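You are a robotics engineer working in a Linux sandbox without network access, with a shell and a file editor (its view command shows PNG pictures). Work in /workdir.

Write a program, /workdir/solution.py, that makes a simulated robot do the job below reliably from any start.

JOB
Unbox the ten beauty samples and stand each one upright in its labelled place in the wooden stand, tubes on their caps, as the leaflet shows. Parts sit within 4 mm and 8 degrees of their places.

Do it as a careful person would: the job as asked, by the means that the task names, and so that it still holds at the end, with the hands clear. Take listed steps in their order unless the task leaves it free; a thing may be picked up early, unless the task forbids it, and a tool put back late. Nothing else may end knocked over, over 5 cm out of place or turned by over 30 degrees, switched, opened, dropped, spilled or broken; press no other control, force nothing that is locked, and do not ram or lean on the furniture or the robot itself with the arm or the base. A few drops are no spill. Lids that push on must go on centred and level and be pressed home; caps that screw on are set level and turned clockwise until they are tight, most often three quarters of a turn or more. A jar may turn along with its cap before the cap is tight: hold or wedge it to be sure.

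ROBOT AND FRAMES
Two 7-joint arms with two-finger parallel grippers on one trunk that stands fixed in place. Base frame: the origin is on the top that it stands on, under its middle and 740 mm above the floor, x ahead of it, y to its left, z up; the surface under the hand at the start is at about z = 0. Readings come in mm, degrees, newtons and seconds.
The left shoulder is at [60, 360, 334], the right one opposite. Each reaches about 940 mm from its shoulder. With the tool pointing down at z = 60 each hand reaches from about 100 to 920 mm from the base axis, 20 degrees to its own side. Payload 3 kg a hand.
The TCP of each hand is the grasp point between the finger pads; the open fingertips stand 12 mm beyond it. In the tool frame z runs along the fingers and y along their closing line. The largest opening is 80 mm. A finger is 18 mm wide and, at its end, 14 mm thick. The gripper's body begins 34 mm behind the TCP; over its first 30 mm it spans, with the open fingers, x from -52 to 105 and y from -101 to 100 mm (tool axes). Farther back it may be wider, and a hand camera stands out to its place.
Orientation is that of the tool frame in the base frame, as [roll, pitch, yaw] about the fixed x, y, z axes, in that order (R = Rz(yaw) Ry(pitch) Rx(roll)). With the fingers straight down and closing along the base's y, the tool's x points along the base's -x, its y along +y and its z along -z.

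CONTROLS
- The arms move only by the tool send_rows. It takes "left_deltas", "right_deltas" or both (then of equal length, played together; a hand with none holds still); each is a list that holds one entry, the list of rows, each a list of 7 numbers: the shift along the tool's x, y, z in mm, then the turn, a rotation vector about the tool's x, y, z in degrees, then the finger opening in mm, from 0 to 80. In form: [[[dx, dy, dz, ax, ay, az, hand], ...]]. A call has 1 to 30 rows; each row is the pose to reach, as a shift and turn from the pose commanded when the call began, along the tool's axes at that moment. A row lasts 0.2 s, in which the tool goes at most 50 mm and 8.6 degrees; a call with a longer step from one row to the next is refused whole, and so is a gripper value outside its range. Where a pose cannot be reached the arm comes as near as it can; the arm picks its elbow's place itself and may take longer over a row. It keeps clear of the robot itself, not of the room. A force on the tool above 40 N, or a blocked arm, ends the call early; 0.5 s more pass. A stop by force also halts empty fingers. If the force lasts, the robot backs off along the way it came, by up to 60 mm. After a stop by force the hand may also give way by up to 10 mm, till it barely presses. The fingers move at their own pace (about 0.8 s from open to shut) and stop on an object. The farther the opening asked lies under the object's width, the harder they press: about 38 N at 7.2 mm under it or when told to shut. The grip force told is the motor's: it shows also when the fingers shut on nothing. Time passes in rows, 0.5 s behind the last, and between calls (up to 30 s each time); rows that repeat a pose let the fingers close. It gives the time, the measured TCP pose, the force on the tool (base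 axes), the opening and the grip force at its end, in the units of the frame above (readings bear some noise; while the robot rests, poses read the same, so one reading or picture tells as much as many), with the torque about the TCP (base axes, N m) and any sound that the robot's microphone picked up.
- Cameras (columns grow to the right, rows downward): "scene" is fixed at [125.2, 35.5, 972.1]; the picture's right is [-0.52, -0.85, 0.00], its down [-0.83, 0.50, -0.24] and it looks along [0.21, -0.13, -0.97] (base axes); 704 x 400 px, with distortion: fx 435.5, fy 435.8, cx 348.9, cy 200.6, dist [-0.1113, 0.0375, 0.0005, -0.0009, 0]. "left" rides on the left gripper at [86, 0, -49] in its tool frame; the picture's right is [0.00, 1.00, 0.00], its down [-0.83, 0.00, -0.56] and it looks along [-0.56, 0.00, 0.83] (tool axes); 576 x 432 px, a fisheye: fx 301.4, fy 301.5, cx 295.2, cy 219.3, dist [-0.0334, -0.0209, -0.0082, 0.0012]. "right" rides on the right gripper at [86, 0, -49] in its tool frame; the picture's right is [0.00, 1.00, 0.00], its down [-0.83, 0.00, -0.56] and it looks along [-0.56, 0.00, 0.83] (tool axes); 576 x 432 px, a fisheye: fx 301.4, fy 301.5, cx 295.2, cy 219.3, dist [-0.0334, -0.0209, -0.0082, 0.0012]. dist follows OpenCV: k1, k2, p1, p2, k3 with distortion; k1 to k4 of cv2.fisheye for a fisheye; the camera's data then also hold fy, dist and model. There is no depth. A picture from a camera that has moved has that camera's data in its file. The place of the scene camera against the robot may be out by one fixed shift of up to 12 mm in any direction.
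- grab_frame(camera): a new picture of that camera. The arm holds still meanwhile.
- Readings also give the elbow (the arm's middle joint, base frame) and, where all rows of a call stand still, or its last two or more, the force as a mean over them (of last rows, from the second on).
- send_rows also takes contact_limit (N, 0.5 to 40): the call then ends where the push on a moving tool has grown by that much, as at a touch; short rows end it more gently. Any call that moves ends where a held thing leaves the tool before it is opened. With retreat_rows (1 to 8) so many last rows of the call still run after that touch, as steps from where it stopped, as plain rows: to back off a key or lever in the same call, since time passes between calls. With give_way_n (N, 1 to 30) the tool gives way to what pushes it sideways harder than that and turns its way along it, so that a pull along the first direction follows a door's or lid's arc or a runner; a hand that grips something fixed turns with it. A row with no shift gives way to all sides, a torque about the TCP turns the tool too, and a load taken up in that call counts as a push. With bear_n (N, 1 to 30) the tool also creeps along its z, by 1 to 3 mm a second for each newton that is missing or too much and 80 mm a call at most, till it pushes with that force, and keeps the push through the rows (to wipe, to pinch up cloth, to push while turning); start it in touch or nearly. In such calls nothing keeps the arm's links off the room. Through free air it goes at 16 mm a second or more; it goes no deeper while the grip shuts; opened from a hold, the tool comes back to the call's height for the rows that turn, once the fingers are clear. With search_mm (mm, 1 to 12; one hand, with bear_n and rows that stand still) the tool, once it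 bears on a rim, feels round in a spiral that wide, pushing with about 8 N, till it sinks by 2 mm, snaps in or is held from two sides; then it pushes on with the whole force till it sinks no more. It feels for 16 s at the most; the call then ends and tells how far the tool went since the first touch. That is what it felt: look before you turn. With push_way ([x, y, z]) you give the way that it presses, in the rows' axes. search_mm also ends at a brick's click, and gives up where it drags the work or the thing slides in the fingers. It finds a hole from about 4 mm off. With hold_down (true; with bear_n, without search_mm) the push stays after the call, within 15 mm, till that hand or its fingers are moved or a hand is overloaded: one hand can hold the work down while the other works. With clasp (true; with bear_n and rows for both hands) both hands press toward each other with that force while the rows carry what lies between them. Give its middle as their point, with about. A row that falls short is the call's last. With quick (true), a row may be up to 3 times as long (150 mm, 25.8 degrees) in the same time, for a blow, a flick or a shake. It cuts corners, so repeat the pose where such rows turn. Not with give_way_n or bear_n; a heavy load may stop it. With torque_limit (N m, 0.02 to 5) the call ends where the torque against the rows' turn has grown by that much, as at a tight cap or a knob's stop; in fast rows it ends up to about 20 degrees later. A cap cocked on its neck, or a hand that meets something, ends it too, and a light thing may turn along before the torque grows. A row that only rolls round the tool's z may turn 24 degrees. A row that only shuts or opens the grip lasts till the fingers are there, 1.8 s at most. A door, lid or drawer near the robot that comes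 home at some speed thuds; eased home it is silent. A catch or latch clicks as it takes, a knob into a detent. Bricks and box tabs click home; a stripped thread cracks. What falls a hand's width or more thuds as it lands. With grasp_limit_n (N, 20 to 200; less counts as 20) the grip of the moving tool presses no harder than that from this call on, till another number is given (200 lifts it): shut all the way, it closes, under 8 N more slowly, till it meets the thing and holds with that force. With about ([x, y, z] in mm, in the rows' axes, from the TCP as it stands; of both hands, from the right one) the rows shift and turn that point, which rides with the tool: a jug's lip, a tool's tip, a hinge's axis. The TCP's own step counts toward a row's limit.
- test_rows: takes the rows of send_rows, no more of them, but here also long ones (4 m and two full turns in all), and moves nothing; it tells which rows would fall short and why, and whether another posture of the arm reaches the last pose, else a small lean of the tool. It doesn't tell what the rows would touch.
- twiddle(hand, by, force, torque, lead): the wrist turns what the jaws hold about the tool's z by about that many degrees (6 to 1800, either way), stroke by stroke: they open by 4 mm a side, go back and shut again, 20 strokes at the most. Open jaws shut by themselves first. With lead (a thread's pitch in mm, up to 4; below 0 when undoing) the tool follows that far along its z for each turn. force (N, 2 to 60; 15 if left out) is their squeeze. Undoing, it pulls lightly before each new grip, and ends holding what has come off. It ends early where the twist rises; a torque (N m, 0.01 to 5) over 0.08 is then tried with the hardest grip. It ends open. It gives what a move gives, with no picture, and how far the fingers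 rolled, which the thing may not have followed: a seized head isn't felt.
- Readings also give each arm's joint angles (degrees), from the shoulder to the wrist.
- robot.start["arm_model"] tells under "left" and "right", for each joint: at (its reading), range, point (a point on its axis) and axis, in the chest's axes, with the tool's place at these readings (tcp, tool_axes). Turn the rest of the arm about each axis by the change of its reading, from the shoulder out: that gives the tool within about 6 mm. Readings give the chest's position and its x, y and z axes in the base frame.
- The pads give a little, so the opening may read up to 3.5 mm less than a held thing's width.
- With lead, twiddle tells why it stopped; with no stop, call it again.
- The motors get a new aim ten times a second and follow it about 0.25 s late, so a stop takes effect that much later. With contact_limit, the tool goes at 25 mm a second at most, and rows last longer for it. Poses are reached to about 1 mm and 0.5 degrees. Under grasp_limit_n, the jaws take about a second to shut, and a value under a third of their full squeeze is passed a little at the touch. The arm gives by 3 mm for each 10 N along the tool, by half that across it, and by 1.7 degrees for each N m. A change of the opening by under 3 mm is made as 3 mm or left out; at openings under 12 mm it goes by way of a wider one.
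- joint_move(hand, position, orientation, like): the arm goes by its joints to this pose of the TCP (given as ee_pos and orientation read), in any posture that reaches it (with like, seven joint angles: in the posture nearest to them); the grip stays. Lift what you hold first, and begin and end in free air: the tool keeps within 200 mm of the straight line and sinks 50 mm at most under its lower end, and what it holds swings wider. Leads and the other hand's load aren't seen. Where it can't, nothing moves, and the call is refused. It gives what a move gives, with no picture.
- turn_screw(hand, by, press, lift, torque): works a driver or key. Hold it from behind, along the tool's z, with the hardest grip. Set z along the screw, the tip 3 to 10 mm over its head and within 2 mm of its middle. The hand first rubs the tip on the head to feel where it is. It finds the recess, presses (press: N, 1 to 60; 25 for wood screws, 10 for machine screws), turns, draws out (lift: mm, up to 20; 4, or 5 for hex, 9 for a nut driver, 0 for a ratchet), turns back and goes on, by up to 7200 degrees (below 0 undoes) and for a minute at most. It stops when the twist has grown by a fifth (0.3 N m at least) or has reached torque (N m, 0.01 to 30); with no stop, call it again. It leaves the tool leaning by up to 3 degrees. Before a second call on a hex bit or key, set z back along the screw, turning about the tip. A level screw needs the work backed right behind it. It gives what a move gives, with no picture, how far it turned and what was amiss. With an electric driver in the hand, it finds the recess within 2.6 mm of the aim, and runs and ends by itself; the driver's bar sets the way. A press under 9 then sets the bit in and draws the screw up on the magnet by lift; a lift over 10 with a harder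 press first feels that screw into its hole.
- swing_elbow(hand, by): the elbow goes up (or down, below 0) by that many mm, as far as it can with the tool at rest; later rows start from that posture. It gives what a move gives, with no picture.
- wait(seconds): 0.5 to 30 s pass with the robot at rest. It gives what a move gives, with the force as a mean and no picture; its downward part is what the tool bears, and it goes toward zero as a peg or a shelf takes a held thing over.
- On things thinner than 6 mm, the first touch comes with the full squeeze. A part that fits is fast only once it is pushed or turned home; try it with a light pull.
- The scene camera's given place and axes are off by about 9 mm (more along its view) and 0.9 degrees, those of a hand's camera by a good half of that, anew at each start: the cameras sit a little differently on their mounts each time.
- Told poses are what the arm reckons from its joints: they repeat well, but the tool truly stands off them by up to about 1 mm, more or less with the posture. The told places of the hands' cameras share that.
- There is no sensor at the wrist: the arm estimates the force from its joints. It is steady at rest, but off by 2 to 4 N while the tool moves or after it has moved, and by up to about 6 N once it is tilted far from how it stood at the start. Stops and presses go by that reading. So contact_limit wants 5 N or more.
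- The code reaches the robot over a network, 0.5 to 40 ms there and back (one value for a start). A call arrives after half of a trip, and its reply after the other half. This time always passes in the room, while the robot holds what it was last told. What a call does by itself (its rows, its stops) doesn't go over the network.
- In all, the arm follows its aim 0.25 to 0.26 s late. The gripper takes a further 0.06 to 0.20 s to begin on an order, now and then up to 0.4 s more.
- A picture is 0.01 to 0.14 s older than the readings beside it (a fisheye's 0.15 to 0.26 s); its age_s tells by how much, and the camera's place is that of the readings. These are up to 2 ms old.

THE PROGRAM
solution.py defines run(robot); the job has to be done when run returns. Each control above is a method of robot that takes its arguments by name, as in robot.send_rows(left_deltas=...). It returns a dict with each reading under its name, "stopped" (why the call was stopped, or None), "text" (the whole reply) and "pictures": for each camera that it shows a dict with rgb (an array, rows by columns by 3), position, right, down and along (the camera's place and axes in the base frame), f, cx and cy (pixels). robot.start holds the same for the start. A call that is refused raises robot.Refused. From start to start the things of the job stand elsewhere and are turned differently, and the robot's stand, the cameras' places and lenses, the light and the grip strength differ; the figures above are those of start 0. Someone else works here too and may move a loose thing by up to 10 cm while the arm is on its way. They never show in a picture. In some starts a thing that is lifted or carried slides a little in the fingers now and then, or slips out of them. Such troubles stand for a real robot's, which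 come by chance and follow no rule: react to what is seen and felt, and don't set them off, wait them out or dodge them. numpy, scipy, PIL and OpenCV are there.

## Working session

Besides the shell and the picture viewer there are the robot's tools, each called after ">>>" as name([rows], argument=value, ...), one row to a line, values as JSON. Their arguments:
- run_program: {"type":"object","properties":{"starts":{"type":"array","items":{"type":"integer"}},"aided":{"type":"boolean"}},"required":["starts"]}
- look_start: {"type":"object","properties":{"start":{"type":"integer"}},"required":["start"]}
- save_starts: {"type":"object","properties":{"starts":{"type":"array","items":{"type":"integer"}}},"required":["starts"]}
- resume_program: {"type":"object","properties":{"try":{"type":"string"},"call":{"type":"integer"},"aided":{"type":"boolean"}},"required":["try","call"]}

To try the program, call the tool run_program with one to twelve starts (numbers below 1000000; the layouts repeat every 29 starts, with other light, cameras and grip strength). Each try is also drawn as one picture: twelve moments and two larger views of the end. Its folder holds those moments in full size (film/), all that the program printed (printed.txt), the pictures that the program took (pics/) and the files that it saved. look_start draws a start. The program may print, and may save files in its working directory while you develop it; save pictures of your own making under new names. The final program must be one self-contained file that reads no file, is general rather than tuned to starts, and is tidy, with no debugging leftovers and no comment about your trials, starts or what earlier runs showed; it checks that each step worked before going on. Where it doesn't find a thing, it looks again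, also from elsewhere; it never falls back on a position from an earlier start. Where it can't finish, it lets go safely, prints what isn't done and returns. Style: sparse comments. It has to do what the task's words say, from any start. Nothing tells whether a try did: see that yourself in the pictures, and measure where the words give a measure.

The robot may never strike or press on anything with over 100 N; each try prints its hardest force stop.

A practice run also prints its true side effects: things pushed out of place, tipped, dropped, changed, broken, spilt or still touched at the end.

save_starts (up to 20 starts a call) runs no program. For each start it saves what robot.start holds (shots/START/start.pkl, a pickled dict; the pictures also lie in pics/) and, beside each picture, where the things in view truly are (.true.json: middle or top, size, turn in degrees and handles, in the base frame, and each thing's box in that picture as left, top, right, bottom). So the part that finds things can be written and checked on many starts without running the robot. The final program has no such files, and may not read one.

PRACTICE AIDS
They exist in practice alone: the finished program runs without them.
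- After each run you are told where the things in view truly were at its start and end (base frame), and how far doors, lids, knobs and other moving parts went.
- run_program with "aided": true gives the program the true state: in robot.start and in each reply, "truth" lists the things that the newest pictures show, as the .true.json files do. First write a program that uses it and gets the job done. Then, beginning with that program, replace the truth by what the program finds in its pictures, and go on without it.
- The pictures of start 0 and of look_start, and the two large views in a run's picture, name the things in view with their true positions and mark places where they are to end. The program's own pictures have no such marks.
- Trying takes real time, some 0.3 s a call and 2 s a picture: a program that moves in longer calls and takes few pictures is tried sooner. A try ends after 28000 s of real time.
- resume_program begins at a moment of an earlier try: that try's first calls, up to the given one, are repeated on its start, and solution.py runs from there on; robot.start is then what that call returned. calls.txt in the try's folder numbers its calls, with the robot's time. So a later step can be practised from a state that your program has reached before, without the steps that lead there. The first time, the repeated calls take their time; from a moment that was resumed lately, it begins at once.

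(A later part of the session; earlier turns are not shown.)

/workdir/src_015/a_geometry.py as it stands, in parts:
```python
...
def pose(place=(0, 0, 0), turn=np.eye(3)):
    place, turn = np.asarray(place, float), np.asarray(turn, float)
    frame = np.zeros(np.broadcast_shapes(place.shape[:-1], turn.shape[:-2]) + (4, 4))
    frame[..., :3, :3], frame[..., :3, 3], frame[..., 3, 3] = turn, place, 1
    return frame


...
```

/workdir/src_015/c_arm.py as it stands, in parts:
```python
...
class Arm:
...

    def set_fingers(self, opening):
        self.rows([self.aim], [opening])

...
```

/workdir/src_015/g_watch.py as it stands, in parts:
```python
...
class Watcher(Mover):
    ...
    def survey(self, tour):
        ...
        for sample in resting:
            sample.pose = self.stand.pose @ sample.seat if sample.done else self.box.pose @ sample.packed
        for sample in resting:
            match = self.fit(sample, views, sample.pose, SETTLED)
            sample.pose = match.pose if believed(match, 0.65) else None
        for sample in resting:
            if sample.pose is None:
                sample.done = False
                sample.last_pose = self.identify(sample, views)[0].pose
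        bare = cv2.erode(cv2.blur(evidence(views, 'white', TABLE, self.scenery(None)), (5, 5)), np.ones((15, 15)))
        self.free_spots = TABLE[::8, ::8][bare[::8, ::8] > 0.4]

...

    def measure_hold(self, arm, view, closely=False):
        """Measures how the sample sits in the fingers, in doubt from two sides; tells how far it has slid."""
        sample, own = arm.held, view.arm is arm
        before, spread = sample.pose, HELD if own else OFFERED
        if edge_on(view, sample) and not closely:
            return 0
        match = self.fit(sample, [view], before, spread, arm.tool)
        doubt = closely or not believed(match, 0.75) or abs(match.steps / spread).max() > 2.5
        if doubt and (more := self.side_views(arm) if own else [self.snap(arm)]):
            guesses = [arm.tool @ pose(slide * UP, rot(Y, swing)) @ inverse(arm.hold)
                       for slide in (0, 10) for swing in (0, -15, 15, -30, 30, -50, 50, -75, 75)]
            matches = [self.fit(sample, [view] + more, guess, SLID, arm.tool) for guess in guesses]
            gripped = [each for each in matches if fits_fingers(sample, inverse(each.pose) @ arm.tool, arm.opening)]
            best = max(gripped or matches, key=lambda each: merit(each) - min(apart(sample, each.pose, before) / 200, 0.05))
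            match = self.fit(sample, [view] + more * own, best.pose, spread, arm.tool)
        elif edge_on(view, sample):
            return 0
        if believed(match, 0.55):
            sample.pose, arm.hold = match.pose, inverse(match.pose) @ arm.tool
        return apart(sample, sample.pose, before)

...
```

>>> run_program(starts=[58,61,73,77,83,86], aided=true)

```text
start 58: the program ran to its end; ended at 4097 s after 2898 calls; force stops 0; side effects: july balm on the floor; picture: runs/016_start58/film.png
truly, at the start (base frame, mm): large taming cream sachet middle [446.0, 160.0, 54.0], turned -90.0 degrees; small taming cream sachet middle [446.0, -20.0, 44.0], turned -90.0 degrees; dry shampoo can middle [444.0, 67.0, 57.0], turned -90.0 degrees; mint mask tube middle [295.0, 165.0, 33.0], turned -90.0 degrees; mini hand cream tube middle [294.0, -13.0, 32.0], turned -90.0 degrees; square polish bottle middle [384.0, -25.0, 38.0], turned -90.0 degrees; scent vial middle [386.0, 175.0, 36.0], turned -90.0 degrees; square lipstick middle [335.0, -90.0, 35.0], turned -166.0 degrees; lip balm pot middle [384.0, 110.0, 23.0], turned -90.0 degrees; serum carton middle [293.0, 75.0, 34.0], turned -90.0 degrees; sample stand leaflet middle [610.0, -89.0, 133.0], turned -89.0 degrees; sample stand middle [356.0, -270.0, 23.0], turned -90.0 degrees; open july box middle [356.0, 75.0, 17.0], turned -90.0 degrees
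truly, at the end (base frame, mm): large taming cream sachet middle [400.0, -173.0, 76.0], turned -90.0 degrees; small taming cream sachet middle [401.0, -257.0, 66.0], turned -90.0 degrees; dry shampoo can middle [402.0, -327.0, 79.0], turned -89.0 degrees; mint mask tube middle [402.0, -389.0, 74.0], turned -90.0 degrees; mini hand cream tube middle [326.0, -147.0, 51.0], turned -89.0 degrees; square polish bottle middle [326.0, -200.0, 42.0], turned -90.0 degrees; scent vial middle [326.0, -246.0, 40.0], turned -91.0 degrees; square lipstick middle [326.0, -288.0, 43.0], turned -90.0 degrees; serum carton middle [293.0, 75.0, 34.0], turned -90.0 degrees
ee
[1664] the pictures of the left camera do not agree
[1695] the pictures of the left camera do not agree
[1721] the pictures of the left camera do not agree
[1747] the pictures of the left camera do not agree
[1777] the pictures of the left camera do not agree
[1803] the pictures of the left camera do not agree
[1828] the pictures of the left camera do not agree
[1858] the pictures of the left camera do not agree
[1884] the pictures of the left camera do not agree
[1910] the pictures of the left camera do not agree
[1941] the pictures of the left camera do not agree
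[1967] the pictures of the left camera do not agree
[1992] the pictures of the left camera do not agree
[2023] the pictures of the left camera do not agree
[2049] the pictures of the left camera do not agree
[2075] the pictures of the left camera do not agree
[2106] the pictures of the left camera do not agree
[2132] the pictures of the left camera do not agree
[2158] the pictures of the left camera do not agree
[2189] the pictures of the left camera do not agree
[2214] the pictures of the left camera do not agree
[2240] the pictures of the left camera do not agree
[2270] the pictures of the left camera do not agree
[2296] the pictures of the left camera do not agree
[2322] the pictures of the left camera do not agree
[2353] the pictures of the left camera do not agree
[2379] the pictures of the left camera do not agree
[2404] the pictures of the left camera do not agree
[2434] the pictures of the left camera do not agree
[2460] the pictures of the left camera do not agree
[2485] the pictures of the left camera do not agree
[2516] the pictures of the left camera do not agree
[2542] the pictures of the left camera do not agree
[2567] the pictures of the left camera do not agree
[2598] the pictures of the left camera do not agree
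[2624] the pictures of the left camera do not agree
[2649] the pictures of the left camera do not agree
[2680] the pictures of the left camera do not agree
[2706] the pictures of the left camera do not agree
[2731] the pictures of the left camera do not agree
[2761] the pictures of the left camera do not agree
[2786] the pictures of the left camera do not agree
[2812] the pictures of the left camera do not agree
[2843] the pictures of the left camera do not agree
[2869] the pictures of the left camera do not agree
[2895] the pictures of the left camera do not agree
[2897] Not in their places: lip balm, serum carton.
[2897] real 2838 cpu 774 pics 793 t 4097.4 refused 1

start 61: the program ran to its end; ended at 616 s after 400 calls; force stops 0; side effects: none; picture: runs/016_start61/film.png
truly, at the start (base frame, mm): large taming cream sachet middle [446.0, 160.0, 54.0], turned -90.0 degrees; small taming cream sachet middle [446.0, -20.0, 44.0], turned -90.0 degrees; dry shampoo can middle [444.0, 67.0, 57.0], turned -90.0 degrees; mint mask tube middle [295.0, 165.0, 33.0], turned -90.0 degrees; mini hand cream tube middle [294.0, -13.0, 32.0], turned -90.0 degrees; square polish bottle middle [384.0, -25.0, 38.0], turned -90.0 degrees; scent vial middle [386.0, 175.0, 36.0], turned -90.0 degrees; square lipstick middle [384.0, 40.0, 39.0], turned -90.0 degrees; lip balm pot middle [384.0, 110.0, 23.0], turned -90.0 degrees; serum carton middle [293.0, 75.0, 34.0], turned -90.0 degrees; sample stand leaflet middle [600.0, -97.0, 133.0], turned -90.0 degrees; sample stand middle [356.0, -270.0, 23.0], turned -90.0 degrees
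truly, at the end (base frame, mm): large taming cream sachet middle [400.0, -172.0, 76.0], turned -90.0 degrees; small taming cream sachet middle [400.0, -258.0, 66.0], turned -90.0 degrees; dry shampoo can middle [401.0, -327.0, 79.0], turned -95.0 degrees; mint mask tube middle [401.0, -388.0, 74.0], turned -92.0 degrees; mini hand cream tube middle [325.0, -147.0, 51.0], turned -90.0 degrees; square polish bottle middle [325.0, -199.0, 42.0], turned -91.0 degrees; scent vial middle [325.0, -246.0, 40.0], turned -91.0 degrees; square lipstick middle [325.0, -288.0, 43.0], turned -90.0 degrees; lip balm pot middle [325.0, -336.0, 27.0], turned -92.0 degrees; serum carton middle [325.0, -393.0, 46.0], turned -90.0 degrees
[397] All ten samples stand in their places.
[397] real 549 cpu 99 pics 90 t 615.6 refused 3

start 73: the program ran to its end; ended at 746 s after 458 calls; force stops 0; side effects: none; picture: runs/016_start73/film.png
truly, at the start (base frame, mm): large taming cream sachet middle [396.0, 110.0, 54.0], turned -90.0 degrees; small taming cream sachet middle [396.0, -70.0, 44.0], turned -90.0 degrees; dry shampoo can middle [394.0, 17.0, 57.0], turned -90.0 degrees; mint mask tube middle [245.0, 115.0, 33.0], turned -90.0 degrees; mini hand cream tube middle [244.0, -63.0, 32.0], turned -90.0 degrees; square polish bottle middle [334.0, -75.0, 38.0], turned -90.0 degrees; scent vial middle [336.0, 125.0, 36.0], turned -90.0 degrees; square lipstick middle [302.0, -137.0, 35.0], turned 75.0 degrees; lip balm pot middle [334.0, 60.0, 23.0], turned -90.0 degrees; serum carton middle [243.0, 25.0, 34.0], turned -90.0 degrees; sample stand leaflet middle [570.0, -261.0, 133.0], turned -87.0 degrees; sample stand middle [306.0, -320.0, 23.0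], turned -90.0 degrees; open july box middle [306.0, 25.0, 17.0], turned -90.0 degrees
truly, at the end (base frame, mm): large taming cream sachet middle [350.0, -223.0, 76.0], turned -90.0 degrees; small taming cream sachet middle [351.0, -308.0, 66.0], turned -90.0 degrees; dry shampoo can middle [352.0, -377.0, 79.0], turned -91.0 degrees; mint mask tube middle [352.0, -438.0, 74.0], turned -89.0 degrees; mini hand cream tube middle [276.0, -197.0, 51.0], turned -89.0 degrees; square polish bottle middle [276.0, -249.0, 42.0], turned -90.0 degrees; scent vial middle [275.0, -296.0, 40.0], turned -91.0 degrees; square lipstick middle [276.0, -339.0, 43.0], turned 91.0 degrees; lip balm pot middle [276.0, -386.0, 27.0], turned -91.0 degrees; serum carton middle [277.0, -442.0, 46.0], turned -90.0 degrees
[456] All ten samples stand in their places.
[456] real 618 cpu 119 pics 97 t 745.8 refused 2

start 77: the program ran to its end; ended at 1452 s after 809 calls; force stops 0; side effects: none; picture: runs/016_start77/film.png
truly, at the start (base frame, mm): large taming cream sachet middle [396.0, 160.0, 54.0], turned -90.0 degrees; small taming cream sachet middle [396.0, -20.0, 44.0], turned -90.0 degrees; dry shampoo can middle [394.0, 67.0, 57.0], turned -90.0 degrees; mint mask tube middle [245.0, 165.0, 33.0], turned -90.0 degrees; mini hand cream tube middle [244.0, -13.0, 32.0], turned -90.0 degrees; square polish bottle middle [334.0, -25.0, 38.0], turned -90.0 degrees; scent vial middle [336.0, 175.0, 36.0], turned -90.0 degrees; square lipstick middle [334.0, 40.0, 39.0], turned -90.0 degrees; lip balm pot middle [334.0, 110.0, 23.0], turned -90.0 degrees; serum carton middle [243.0, 75.0, 34.0], turned -90.0 degrees; sample stand leaflet middle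 [567.0, -74.0, 133.0], turned -95.0 degrees
truly, at the end (base frame, mm): large taming cream sachet middle [350.0, -172.0, 76.0], turned -90.0 degrees; small taming cream sachet middle [350.0, -259.0, 66.0], turned -90.0 degrees; dry shampoo can middle [350.0, -328.0, 79.0], turned -93.0 degrees; mint mask tube middle [351.0, -389.0, 74.0], turned -92.0 degrees; mini hand cream tube middle [276.0, -146.0, 51.0], turned -90.0 degrees; square polish bottle middle [276.0, -199.0, 42.0], turned -90.0 degrees; scent vial middle [275.0, -246.0, 40.0], turned -92.0 degrees; square lipstick middle [275.0, -288.0, 43.0], turned -89.0 degrees; lip balm pot middle [275.0, -337.0, 27.0], turned -91.0 degrees; serum carton middle [275.0, -391.0, 46.0], turned -90.0 degrees
[426] the serum carton did not go in
[469] no free way for the left arm
[471] no free way for the left arm
[473] no free way for the left arm
[475] no free way for the left arm
[477] no free way for the left arm
[479] no free way for the left arm
[554] no free way for the left arm
[554] no place to set the serum carton down
[554] no place to set the serum carton down
[554] no place to set the serum carton down
[571] no free way for the left arm
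[573] no free way for the left arm
[575] no free way for the left arm
[577] no free way for the left arm
[579] no free way for the left arm
[581] no free way for the left arm
[583] no free way for the left arm
[585] no free way for the left arm
[587] no free way for the left arm
[589] no free way for the left arm
[591] no free way for the left arm
[593] no free way for the left arm
[595] no free way for the left arm
[597] no free way for the left arm
[632] the serum carton did not go in
[633] no place to set the serum carton down
[633] no place to set the serum carton down
[633] no place to set the serum carton down
[633] no place to set the serum carton down
[649] no free way for the left arm
[651] no free way for the left arm
[653] no free way for the left arm
[655] no free way for the left arm
[657] no free way for the left arm
[659] no free way for the left arm
[661] no free way for the left arm
[663] no free way for the left arm
[665] no free way for the left arm
[667] no free way for the left arm
[669] no free way for the left arm
[744] All ten samples stand in their places.
[744] real 1272 cpu 340 pics 136 t 1451.5 refused 65

start 83: the program ran to its end; ended at 995 s after 616 calls; force stops 0; side effects: none; picture: runs/016_start83/film.png
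truly, at the start (base frame, mm): large taming cream sachet middle [396.0, 110.0, 54.0], turned -90.0 degrees; small taming cream sachet middle [396.0, -70.0, 44.0], turned -90.0 degrees; dry shampoo can middle [394.0, 17.0, 57.0], turned -90.0 degrees; mint mask tube middle [245.0, 115.0, 33.0], turned -90.0 degrees; mini hand cream tube middle [244.0, -63.0, 32.0], turned -90.0 degrees; square polish bottle middle [334.0, -75.0, 38.0], turned -90.0 degrees; scent vial middle [336.0, 125.0, 36.0], turned -90.0 degrees; square lipstick middle [321.0, -139.0, 35.0], turned -148.0 degrees; lip balm pot middle [334.0, 60.0, 23.0], turned -90.0 degrees; serum carton middle [243.0, 25.0, 34.0], turned -90.0 degrees; sample stand leaflet middle [574.0, -113.0, 133.0], turned -88.0 degrees; sample stand middle [306.0, -320.0, 23.0], turned -90.0 degrees; open july box middle [306.0, 25.0, 17.0], turned -90.0 degrees
truly, at the end (base frame, mm): large taming cream sachet middle [350.0, -222.0, 76.0], turned -90.0 degrees; small taming cream sachet middle [350.0, -308.0, 66.0], turned -90.0 degrees; dry shampoo can middle [352.0, -377.0, 79.0], turned -95.0 degrees; mint mask tube middle [352.0, -437.0, 74.0], turned -91.0 degrees; mini hand cream tube middle [276.0, -196.0, 51.0], turned -89.0 degrees; square polish bottle middle [276.0, -248.0, 42.0], turned -91.0 degrees; scent vial middle [275.0, -296.0, 40.0], turned -90.0 degrees; square lipstick middle [275.0, -338.0, 43.0], turned 180.0 degrees; lip balm pot middle [275.0, -387.0, 27.0], turned -85.0 degrees; serum carton middle [322.0, -551.0, 10.0], turned 45.0 degrees
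[134] 134 rise<take stopped in row 7 (left hand): the held thing left the tool; the commanded pose is now the  
[135] the shampoo can left the fingers
[362] no room for the right arm
[362] no room for the right arm
[362] no room for the right arm
[439] 439 swing<travel<arrange<set_down stopped (right hand): the held thing left the tool; the commanded pose is now the measured {'heard': 'thud'}
[439] the serum carton left the fingers
[590] no way to take the serum carton
[590] no way to take the serum carton
[590] no way to take the serum carton
[590] no way to take the serum carton
[590] no way to take the serum carton
[590] no way to take the serum carton
[590] no way to take the serum carton
[590] no way to take the serum carton
[590] no way to take the serum carton
[603] no way to take the serum carton
[603] no way to take the serum carton
[603] no way to take the serum carton
[603] no way to take the serum carton
[603] no way to take the serum carton
[603] no way to take the serum carton
[603] no way to take the serum carton
[603] no way to take the serum carton
[603] no way to take the serum carton
[603] no way to take the serum carton
[603] no way to take the serum carton
[603] no way to take the serum carton
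[603] no way to take the serum carton
[603] no way to take the serum carton
[603] no way to take the serum carton
[603] no way to take the serum carton
[615] Not in their places: serum carton.
[615] real 823 cpu 169 pics 135 t 995.2 refused 1

start 86: the program ran to its end; ended at 916 s after 559 calls; force stops 0; side effects: none; picture: runs/016_start86/film.png
truly, at the start (base frame, mm): large taming cream sachet middle [396.0, 310.0, 54.0], turned -90.0 degrees; small taming cream sachet middle [396.0, 130.0, 44.0], turned -90.0 degrees; dry shampoo can middle [394.0, 217.0, 57.0], turned -90.0 degrees; mint mask tube middle [245.0, 315.0, 33.0], turned -90.0 degrees; mini hand cream tube middle [244.0, 137.0, 32.0], turned -90.0 degrees; square polish bottle middle [276.0, 59.0, 34.0], turned -85.0 degrees; scent vial middle [336.0, 325.0, 36.0], turned -90.0 degrees; square lipstick middle [354.0, 64.0, 35.0], turned 42.0 degrees; lip balm pot middle [334.0, 260.0, 23.0], turned -90.0 degrees; serum carton middle [243.0, 225.0, 34.0], turned -90.0 degrees; sample stand leaflet middle [573.0, 95.0, 133.0], turned -92.0 degrees; sample stand middle [306.0, -120.0, 23.0], turned -90.0 degrees; open july box middle [306.0, 225.0, 17.0], turned -90.0 degrees
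truly, at the end (base frame, mm): large taming cream sachet middle [351.0, -21.0, 76.0], turned -90.0 degrees; small taming cream sachet middle [351.0, -108.0, 66.0], turned -90.0 degrees; dry shampoo can middle [353.0, -177.0, 79.0], turned -91.0 degrees; mint mask tube middle [353.0, -238.0, 74.0], turned -91.0 degrees; mini hand cream tube middle [275.0, 3.0, 51.0], turned -90.0 degrees; square polish bottle middle [276.0, -49.0, 42.0], turned -91.0 degrees; scent vial middle [276.0, -96.0, 40.0], turned -89.0 degrees; square lipstick middle [276.0, -138.0, 43.0], turned 90.0 degrees; lip balm pot middle [277.0, -187.0, 27.0], turned 120.0 degrees; serum carton middle [277.0, -242.0, 46.0], turned 90.0 degrees
[133] 133 go<put  {'heard': 'thud'}
[481] the serum carton did not go in
[556] All ten samples stand in their places.
[556] real 801 cpu 164 pics 116 t 916.1 refused 3
```

```bash
cd /workdir; grep -E "^!!!|heard" runs/016_start58/trace.txt | uniq -c | cut -c1-220 | head -20; n=$(grep -n "plan_take lip balm" runs/016_start58/trace.txt | head -1 | cut -d: -f1); sed -n "$n,+75p" runs/016_start58/trace.txt | sed -e 's/swing<travel<//; s/the commanded pose.*measured//; s/  */ /g; s/\[ /[/g; s/ \]/]/g; s/\(\.[0-9][0-9]\)[0-9]*/\1/g; s/set_fingers/sf/; s/measure_/m_/g; s/identify/id/; s/\(n[0-9]*\) \[[^]]*\]/\1/; s/q\[[^]]*\]//' | cut -c1-200
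```

```text
      1 !!! the small sachet has slid in the fingers
      1 !!! the box has been moved
      2 !!! the pictures of the left camera do not agree
      1 414 t647.6 join l swing<travel<arrange<look<overview<survey p[601.7 346.7 344.8] q[  4   1   0 114  -8  69   4] F[0.2, 1.8, 1.7] op22.6 stopped (left hand): the held thing left the tool; the commanded pose is now
      1 !!! 414 swing<travel<arrange<look<overview<survey stopped (left hand): the held thing left the tool; the commanded pose is now the measured  {'heard': 'thud'}
      1 415 t649.5 join l swing<travel<arrange<look<overview<survey p[479.2 504.9 216.5] q[ -4   4  -7 130 -21  70 -14] F[-0.8, -0.9, 0.4] op0.0  {'heard': 'thud'}
      1 !!! 415 swing<travel<arrange<look<overview<survey  {'heard': 'thud'}
      1 !!! the lip balm left the fingers
     91 !!! the pictures of the left camera do not agree
      1 !!! Not in their places: lip balm, serum carton.
      1 !!! real 2838 cpu 774 pics 793 t 4097.4 refused 1
 == plan_take lip balm -> l[30 0 39 0 0] 11.5s
330 t524.1 join l arrange<trying<take p[614.4 35.3 370.5]  F[-0.4, 0.4, -0.2] op24.4 
331 t526.7 join l arrange<trying<take p[588.5 419.4 512.5]  F[0.2, 0.1, 0.5] op24.4 
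332 t528.5 join l arrange<trying<take p[312.2 720.1 363.9]  F[1.5, 0.3, 1.6] op24.4 
333 t531.6 join r arrange<trying<take p[312.7 -720.6 364.9]  F[1.1, -0.5, 1.3] op31.6 
334 t534.4 join l arrange<trying<take p[488.5 422.6 281.]  F[0.6, -0.4, 2.3] op24.4 
335 t536.4 join l arrange<trying<take p[382.3 110.4 204.3]  F[0.2, 0.3, 1.7] op24.4 
336 t537.5 send l sf<snap<take p[382.4 110.5 204.3]  F[0.2, 0.3, 1.7] op43.6 
337 PIC 75 l snap<take
338 t539.3 send l go<take p[382.6 110.6 114.]  F[-0.2, -0.3, 0.4] op43.6 
339 t540.0 send l sf<snap<sight<take p[382.5 110.6 114.1]  F[-0.1, -0.3, 0.4] op43.6 
340 PIC 76 l snap<sight<take
 fit sight<take lip balm v1 e1.00 c0.83 s0.00 n104 at[383.3 109.8 22.1] err[-0.7 -0.2 -0.9] tilt2/0
341 t541.5 send l go<take p[383.4 110.3 81.8]  F[0.6, 0.5, 1.3] op43.6 
342 t543.8 send l go<close_on<take p[384.2 110.3 42.8]  F[0.5, 0.7, 1.4] op43.6 
343 t545.2 send l sf<close_on<take p[384.3 110.3 42.9]  F[0.4, 0.8, 1.4] op32.4 
344 t547.6 send l rise<take p[383.3 110.5 203.1]  F[0.2, 1.0, 0.5] op32.4 
345 t549.0 send l sf<snap<take p[384.5 109.9 203.6]  F[0.4, 1.1, 0.4] op32.4 
346 PIC 77 l snap<take
 fit m_hold<take lip balm v1 e0.98 c0.75 s0.01 n173 at[385.1 110.9 182.7] err[1.1 0.9 -1.3] tilt1/0
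 == plan_put left -> l[30.7 1.8 39.9 -0. 0.9] drop 11 0.1s
347 t551.7 join r arrange<trying<put p[433.2 -359.2 689.4]  F[-0.3, -1.8, 1.5] op31.6 
348 t554.7 join l arrange<trying<put p[324.2 -338.8 204.4]  F[1.2, 1.2, 2.7] op32.4 
349 t555.4 send l sf<snap<align<put p[324.3 -338.9 204.5]  F[0.9, 1.5, 2.5] op32.4 
350 PIC 78 l snap<align<put
 fit m_stand<align<put stand v1 e0.96 c0.71 s0.00 n553 at[354.6 -270.4 22.7] err[-1.4 -0.4 -0.3] tilt0/0
 fit m_hold<align<put lip balm v1 e0.97 c0.85 s0.00 n174 at[324.7 -338.2 183.6] err[0.7 0.8 -1.4] tilt0/0
351 t557.4 send l go<put p[323.9 -338.3 93.6]  F[0.1, 0.6, 0.5] op32.4 
352 t558.2 send l sf<snap<align<put p[323.9 -338.4 93.8]  F[0.1, 0.5, 0.4] op32.4 
353 PIC 79 l snap<align<put
 fit review<align<put box v1 e0.35 c0.40 s0.01 n170 at[353.8 74.9 17.5] err[-2.2 -0.1 0.5] tilt0/0
!!! the box has been moved
354 t560.3 send l rise p[324.1 -338.4 204.7]  F[0.6, -1.3, 1.7] op32.4 
355 t562.3 join l arrange<look<overview<survey p[350.4 -239.2 296.]  F[0.5, 0.8, 1.0] op32.4 
356 t564.6 join l arrange<look<overview<survey p[616.5 314.7 343.7]  F[0.7, 0.4, 2.0] op32.4 
357 t567.2 join l arrange<look<overview<survey p[312.1 720.7 364.8]  F[0.8, -0.9, 1.2] op32.4 
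358 t569.1 join r arrange<look<overview<survey p[321.6 -329.2 288.6]  F[2.9, 0.3, 0.0] op31.6 
359 t570.4 send r sf<snap<look<overview<survey p[321.7 -329.2 288.7]  F[2.7, 0.2, -0.2] op80.0 
360 PIC 80 r snap<look<overview<survey
361 t572.9 join l arrange<look<overview<survey p[321.4 329.3 288.1]  F[1.5, 0.9, 0.0] op32.4 
362 t573.6 send l sf<snap<look<overview<survey p[321.5 329.5 288.2]  F[1.5, 0.9, 0.0] op32.4 
363 PIC 81 l snap<look<overview<survey
364 t576.0 join r arrange<look<overview<survey p[321.3 -80.8 288.7]  F[0.8, -0.2, -1.2] op80.0 
365 t576.8 send r sf<snap<look<overview<survey p[321.3 -80.8 288.7]  F[0.8, -0.2, -1.3] op80.0 
366 PIC 82 r snap<look<overview<survey
367 t579.6 join r arrange<look<overview<survey p[470.8 -388.6 325.7]  F[0.7, 0.8, -0.1] op80.0 
368 t581.6 join r arrange<look<overview<survey p[312.1 -720.6 364.4]  F[0.5, 0.6, 1.3] op80.0 
369 t583.9 join l arrange<look<overview<survey p[321.4 100.1 288.1]  F[-0.1, 1.5, 1.0] op32.4 
370 t584.6 send l sf<snap<look<overview<survey p[321.4 100.1 288.1]  F[-0.2, 1.5, 1.0] op32.4 
371 PIC 83 l snap<look<overview<survey
 fit search<survey stand v4 e0.52 c0.65 s0.10 n2792 at[354.5 -269.7 27.3]
 fit search<survey stand v4 e0.80 c0.69 s0.05 n2857 at[355.1 -270. 24.2]
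 fit search<survey stand v4 e0.74 c0.69 s0.05 n2857 at[355. -270.1 24.]
 fit search<survey stand v4 e0.43 c0.64 s0.22 n2811 at[355.1 -270.2 21.2]
 fit search<survey stand v4 e0.43 c0.82 s0.42 n1131 at[248.7 573.7 22.2]
 fit search<survey stand v4 e0.43 c0.79 s0.37 n1160 at[246.9 572.9 24.]
 fit search<survey box v4 e0.84 c0.76 s0.06 n1646 at[354.6 75.2 18.4] err[-1.4 0.2 1.4] tilt0/0
 fit search<survey box v4 e0.54 c0.66 s0.13 n1580 at[371.3 91.8 15.7] err[15.3 16.8 -1.3] tilt1/0
 fit search<survey box v4 e0.53 c0.71 s0.12 n1572 at[371.4 91.9 16.1] err[15.4 16.9 -0.9] tilt1/0
 fit search<survey box v4 e0.24 c0.61 s0.18 n1650 at[341. 80.3 16.8] err[-15. 5.3 -0.2] tilt0/0
 fit search<survey box v4 e0.27 c0.64 s0.16 n1601 at[383.7 67.2 16.6] err[27.7 -7.8 -0.4] tilt1/0
372 t592.0 join r arrange<look<survey p[433.1 -359.5 689.]  F[0.1, 0.4, -0.5] op80.0 
373 t594.4 join l arrange<look<survey p[301.2 -269.1 241.9]  F[0.7, 0.5, -0.2] op32.4 
374 t595.1 send l sf<snap<look<survey p[301.3 -269.1 241.6]  F[0.4, 0.3, 0.1] op32.4 
375 PIC 84 l snap<look<survey
376 t597.4 join l arrange<look<survey p[328.4 -222.2 241.8]  F[1.3, -0.6, 0.1] op32.4 
377 t598.1 send l sf<snap<look<survey p[328.4 -222.2 241.7]  F[1.3, -0.7, 0.1] op32.4 
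378 PIC 85 l snap<look<survey
379 t599.8 join l arrange<look<survey p[308.6 -242.2 242.1]  F[-0.1, 1.6, 1.1] op32.4 
380 t600.5 send l sf<snap<look<survey p[308.6 -242.1 241.9]  F[0.0, 1.2, 1.0] op32.4 
381 PIC 86 l snap<look<survey
!!! the pictures of the left camera do not agree
382 t603.5 join l arrange<look<overview<survey p[430. 1.4 396.3]  F[0.7, 1.3, 1.2] op32.4 
383 t606.1 join l arrange<look<overview<survey p[538.3 403.4 383.4]  F[-0.4, 0.2, -0.3] op32.4 
384 t608.2 join l arrange<look<overview<survey p[312.4 719.7 364.3]  F[0.4, -0.8, 0.9] op32.4 
385 t610.1 join r arrange<look<overview<survey p[277.4 -479.4 293.7]  F[4.0, -0.3, -0.7] op80.0 
```

```bash
cd /workdir; cat > dev/tr.sh <<'E'
# usage: tr.sh run from to [grep] [width]
awk -v a=$2 -v b=$3 '($1+0>=a && $1+0<=b) {on=1} ($1+0>b) {on=0} on' runs/$1/trace.txt | grep -E "${4:-.}" | grep -v "snap<" | sed -e 's/swing<travel<//; s/the commanded pose.*measured//; s/  */ /g; s/\[ /[/g; s/ \]/]/g; s/\(\.[0-9][0-9]\)[0-9]*/\1/g; s/set_fingers/sf/; s/measure_/m_/g; s/identify/id/; s/\(n[0-9]*\) \[[^]]*\]/\1/; s/q\[[^]]*\]//; s/ sachet//; s/stopped in row//; s/trying<//; s/ F\[[^]]*\]//' | awk '/m_hold.* v2/ {n++; if (n%19!=0) next} {print}' | uniq | cut -c1-${5:-150}
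E
sh dev/tr.sh 016_start83 128 150; echo ...; sh dev/tr.sh 016_start83 335 442 | head -110
```

```text
128 t220.4 send l go<take p[394.1 16.8 165.2]  op43.9 
 fit sight<take shampoo can v1 e0.95 c0.81 s0.14 n194 at[394.1 16.4 55.3] err[0.1 -0.6 -1.7] tilt0/0
131 t222.9 send l go<take p[394. 16.9 134.8]  op43.9 
132 t225.4 send l go<close_on<take p[393.9 16.1 94.4]  op43.9 
133 t226.8 send l sf<close_on<take p[393.8 16.2 94.4]  op33.5 
134 t228.6 send l rise<take p[393.4 16.4 192.6]  op2.6  7 (left hand): the held thing left the tool; one 
!!! 134 rise<take  7 (left hand): the held thing left the tool; the commanded pose is now the 
!!! the shampoo can left the fingers
136 t233.6 join l arrange<look<around<find p[369.8 0.4 234.9]  op0.0 
139 t237.4 join l arrange<look<around<find p[370.3 32.3 235.2]  op79.8 
 fit id<find shampoo can v2 e0.89 c0.90 s0.27 n370 at[394.1 16.4 55.1] err[0.1 -0.6 -1.9] tilt0/0
 fit id<find shampoo can v2 e0.39 c0.21 s0.25 n515 at[401.8 4.2 153.] err[7.8 -12.8 96.] tilt16/0
 fit id<find shampoo can v2 e0.45 c0.41 s0.53 n104 at[353.3 -378. 78.7] err[-40.7 -395. 21.7] tilt0/0
 == plan_take shampoo can -> l[255 -12 92 0 0] 11.4s
142 t247.6 join l arrange<take p[394.3 17.1 255.8]  op79.8 
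145 t250.8 send l go<take p[393.5 15.9 164.3]  op43.7 
 fit sight<take shampoo can v1 e0.94 c0.82 s0.14 n194 at[394.4 15.9 54.9] err[0.4 -1.1 -2.1] tilt0/0
148 t253.2 send l go<take p[394.1 16.2 134.1]  op43.7 
149 t255.7 send l go<close_on<take p[394.6 16.4 94.3]  op43.7 
150 t257.1 send l sf<close_on<take p[394.6 16.4 94.3]  op33.3 
...
335 t539.8 join r arrange<take p[312.7 -721.3 363.9]  op31.5 
336 t542.0 join l arrange<take p[491.8 384. 282.4]  op24.2 
337 t543.9 join l arrange<take p[333.9 59.5 206.5]  op24.2 
340 t546.6 send l go<take p[333.9 59.5 114.7]  op43.2 
 fit sight<take lip balm v1 e1.00 c0.83 s0.00 n101 at[334.7 59.2 21.] err[0.7 -0.8 -2.] tilt1/0
343 t548.7 send l go<take p[334.9 59.5 84.1]  op43.2 
344 t551.3 send l go<close_on<take p[335.4 59.2 44.]  op43.2 
345 t552.7 send l sf<close_on<take p[335.5 59. 44.2]  op32.5 
346 t555.1 send l rise<take p[335. 59. 206.8]  op32.5 
 fit m_hold<take lip balm v1 e0.99 c0.88 s0.00 n161 at[335.4 58.4 184.7] err[2.4 -1.6 -1.3] tilt2/0
 == plan_put left -> l[330.7 -1. 41. 0. 1.1] drop 8 0.1s
349 t558.5 join r arrange<put p[500.7 -359.9 364.]  op31.5 
350 t560.7 join l arrange<put p[238.9 -172.6 187.6]  op32.5 
351 t562.7 join l arrange<put p[274.9 -387.5 205.9]  op32.5 
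 fit m_stand<align<put stand v1 e0.95 c0.74 s0.01 n581 at[305.5 -319.6 22.8] err[-0.5 0.4 -0.2] tilt0/0
 fit m_hold<align<put lip balm v1 e0.97 c0.64 s0.00 n164 at[276.1 -387.8 184.1] err[2.1 -0.8 -0.9] tilt1/1
354 t565.9 send l go<put p[275.2 -386.7 94.8]  op32.5 
 fit m_stand<align<put stand v1 e0.87 c0.74 s0.00 n367 at[305.9 -320. 23.2] err[-0.1 0. 0.2] tilt0/0
 fit m_hold<align<put lip balm v1 e0.86 c0.53 s0.00 n165 at[276.1 -386.9 72.9] err[2.1 -0.9 -1.1] tilt0/1
357 t568.6 send l go<put p[275.4 -387.6 73.2]  op32.5 
358 t571.2 send l lower<put p[275.6 -387.1 57.5]  op32.5 
 == lower left -> 0.79 1.1s
359 t572.1 send l sf<release<put p[274.5 -387.6 56.5]  op38.5 
360 t574.2 send l rise<release<put p[274.7 -387. 177.6]  op38.5 
 fit m_stand<put stand v1 e0.92 c0.73 s0.01 n559 at[305.3 -319.8 22.8] err[-0.7 0.2 -0.2] tilt0/0
 fit inspect<put lip balm v1 e1.00 c0.54 s0.00 n81 at[275.1 -387.3 25.5] err[0.1 -0.3 -1.5] tilt2/0
 == plan_take serum carton -> l[0 -100 26 8 0] 3.3s
!!! no room for the right arm
 == plan_take serum carton -> l[0 -90 26 6 0] 2.9s
!!! no room for the right arm
 == plan_take serum carton -> l[180 110 26 8 0] 3.9s
!!! no room for the right arm
 == plan_take serum carton -> r[0 -90 26 6 0] 3.2s
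363 t587.9 join l arrange<take p[294.4 -256.9 129.5]  op38.5 
364 t589.4 join l arrange<take p[267.3 -142.7 179.1]  op38.5 
365 t591.8 join l arrange<take p[201.5 120.9 242.7]  op38.5 
366 t594.2 join l arrange<take p[355.6 352.8 138.3]  op38.5 
367 t596.4 join l arrange<take p[312.4 720.5 364.9]  op38.5 
368 t598.9 join r arrange<take p[312.9 -721.2 363.9]  op31.5 
369 t601.6 join r arrange<take p[501.6 -318.8 267.8]  op31.5 
370 t604.2 join r arrange<take p[231.1 24.6 180.4]  op31.5 
373 t606.6 send r go<take p[232. 24.6 109.9]  op40.6 
 fit sight<take serum carton v1 e1.00 c0.75 s0.01 n208 at[243.5 25.3 33.] err[-0.5 0.3 -1.] tilt90/90
376 t608.8 send r go<take p[232.2 25.3 79.2]  op40.6 
377 t611.3 send r go<close_on<take p[232.1 25. 38.8]  op40.6 
378 t612.2 send r sf<close_on<take p[232.1 25. 38.8]  op30.7 
379 t614.3 send r rise<take p[231.8 25.3 181.5]  op30.7 
 fit m_hold<take serum carton v1 e1.00 c0.73 s0.22 n156 at[244.4 25.5 174.9] err[1.4 0.5 -1.1] tilt90/90
 == plan_put right -> None 0.0s
 == plan_meeting right -> None 0.8s
 == plan_rest right -> r[0.5 -89.9 24.8 6.6 0.] drop 0 1.2s
382 t619.7 join r arrange<set_down p[426.2 -266.7 184.]  op30.7 
383 t623.1 join r arrange<set_down p[329.2 -559.5 181.4]  op30.7 
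 fit m_hold<set_down serum carton v1 e0.96 c0.80 s0.58 n153 at[320. -550.3 174.7] err[-1. 0.7 -1.3] tilt90/90
386 t625.8 send r go<set_down p[329.7 -559. 42.]  op30.7 
387 t629.2 send r lower<set_down p[329.4 -559.6 15.]  op30.7  14 (right hand): CONTACT; the commanded pose now lies on the row's line, as far along as
 == lower right -> 2.06 1.9s
388 t630.1 send r sf<release<set_down p[329.4 -559.6 14.8]  op40.8 
389 t632.4 send r rise<release<set_down p[328.6 -558.9 176.6]  op40.8 
390 t636.2 join r arrange<look<around<find p[331.7 -541.3 176.1]  op40.8 
393 t639.0 join r arrange<look<around<find p[332.9 -559.4 175.7]  op79.8 
 fit id<find serum carton v2 e0.00 c0.00 s0.00 n0 at[242.4 24.9 33.9] err[-78.6 575.9 23.9] tilt90/90
 fit id<find serum carton v2 e1.00 c0.83 s0.98 n414 at[321.5 -550.8 7.1] err[0.5 0.2 -2.9] tilt91/90
 fit id<find serum carton v2 e0.48 c0.07 s0.01 n297 at[275.9 -446.1 44.9] err[-45.1 104.9 34.9] tilt6/90
 fit id<find serum carton v2 e0.47 c0.06 s0.01 n297 at[274.9 -446.2 44.4] err[-46.1 104.8 34.4] tilt5/90
 fit id<find serum carton v2 e0.45 c0.07 s0.01 n243 at[283.5 -445.2 43.6] err[-37.5 105.8 33.6] tilt5/90
 fit id<find serum carton v2 e0.37 c0.07 s0.01 n245 at[283.6 -443.5 44.2] err[-37.4 107.5 34.2] tilt3/90
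 == plan_take serum carton -> r[0 -90 26 10 0] 1.5s
396 t646.5 join r arrange<take p[329.4 -559.5 186.8]  op79.8 
399 t649.3 send r go<take p[329.2 -559.8 87.2]  op40.8 
 fit sight<take serum carton v1 e0.95 c0.80 s0.99 n240 at[320.8 -550.9 7.9] err[-0.2 0.1 -2.1] tilt90/90
402 t651.2 send r go<take p[329.1 -560.1 57.9]  op40.8 
403 t653.5 send r go<close_on<take p[328.8 -559.2 18.2]  op40.8 
404 t654.4 send r sf<close_on<take p[328.9 -559.1 17.1]  op30.9 
405 t656.8 send r rise<take p[327.8 -558.9 186.3]  op30.9 
 fit m_hold<take serum carton v1 e0.92 c0.76 s0.58 n172 at[319.6 -550.1 178.2] err[-1.4 0.9 -1.8] tilt90/90
 == plan_put right -> None 0.0s
 == plan_meeting right -> None 0.3s
 == plan_rest right -> r[-2.4 -89.8 25.1 8.8 0.] drop 0 0.5s
408 t661.5 join r arrange<set_down p[248.4 -789.2 260.3]  op30.9 
409 t666.4 join r arrange<set_down p[256.8 -600.8 76.8]  op30.9 
410 t669.4 join r arrange<set_down p[329.5 -541.5 183.4]  op30.9 
 fit m_hold<set_down serum carton v1 e0.96 c0.72 s0.68 n173 at[320.7 -550.4 174.5] err[-1.3 -1.4 -1.5] tilt90/90
413 t672.0 send r go<set_down p[328.7 -541.6 45.]  op30.9 
414 t675.3 send r lower<set_down p[328.8 -541.4 16.9]  op30.9  14 (right hand): CONTACT; the commanded pose now lies on the row's line, as far along a
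 == lower right -> 2.17 1.6s
415 t676.2 send r sf<release<set_down p[328.8 -541.4 16.9]  op42.1 
416 t678.5 send r rise<release<set_down p[328.3 -540.7 178.2]  op42.1 
417 t680.6 join r arrange<look<around<find p[128.9 -528. 153.1]  op42.1 
418 t682.5 join r arrange<look<around<find p[164.1 -498.1 88.2]  op42.1 
419 t684.4 join r arrange<look<around<find p[332.7 -541.8 175.9]  op42.1 
422 t687.4 join r arrange<look<around<find p[332.9 -558.9 176.]  op80.1 
 fit id<find serum carton v2 e0.00 c0.00 s0.00 n0 at[242.4 24.9 33.9] err[-78.6 573.9 23.9] tilt90/90
 fit id<find serum carton v2 e1.00 c0.83 s0.98 n415 at[321.5 -549.8 7.7] err[0.5 -0.8 -2.3] tilt91/90
 fit id<find serum carton v2 e0.44 c0.07 s0.01 n299 at[276.4 -444.4 44.9] err[-44.6 104.6 34.9] tilt5/90
 fit id<find serum carton v2 e0.45 c0.07 s0.01 n276 at[277. -444. 45.3] err[-44. 105. 35.3] tilt5/90
 fit id<find serum carton v2 e0.44 c0.08 s0.01 n247 at[283.5 -445.4 43.6] err[-37.5 103.6 33.6] tilt5/90
 fit id<find serum carton v2 e0.42 c0.08 s0.01 n252 at[282.3 -442.4 44.8] err[-38.7 106.6 34.8] tilt6/90
 == plan_take serum carton -> r[0 -90 26 10 0] 1.1s
425 t691.5 join r arrange<take p[287.7 -670.1 60.6]  op80.1 
426 t693.1 join r arrange<take p[235.7 -870.2 160.1]  op80.1 
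427 t695.9 join r arrange<take p[329. -540.9 186.3]  op80.1 
430 t698.6 send r go<take p[328.3 -540.9 87.2]  op41.1 
 fit sight<take serum carton v1 e0.93 c0.78 s0.98 n240 at[321. -549.9 7.7] err[0. -0.9 -2.3] tilt90/90
433 t700.5 send r go<take p[328.6 -541.3 57.2]  op41.1 
434 t702.8 send r go<close_on<take p[328.8 -541.6 17.8]  op41.1 
435 t703.7 send r sf<close_on<take p[328.8 -541.6 17.8]  op30.9 
436 t706.0 send r rise<take p[328.8 -540.9 186.5]  op30.9 
 fit m_hold<take serum carton v1 e0.93 c0.72 s0.57 n199 at[320.5 -550.4 176.6] err[-0.5 -1.4 -1.4] tilt90/90
 == plan_put right -> None 0.0s
```

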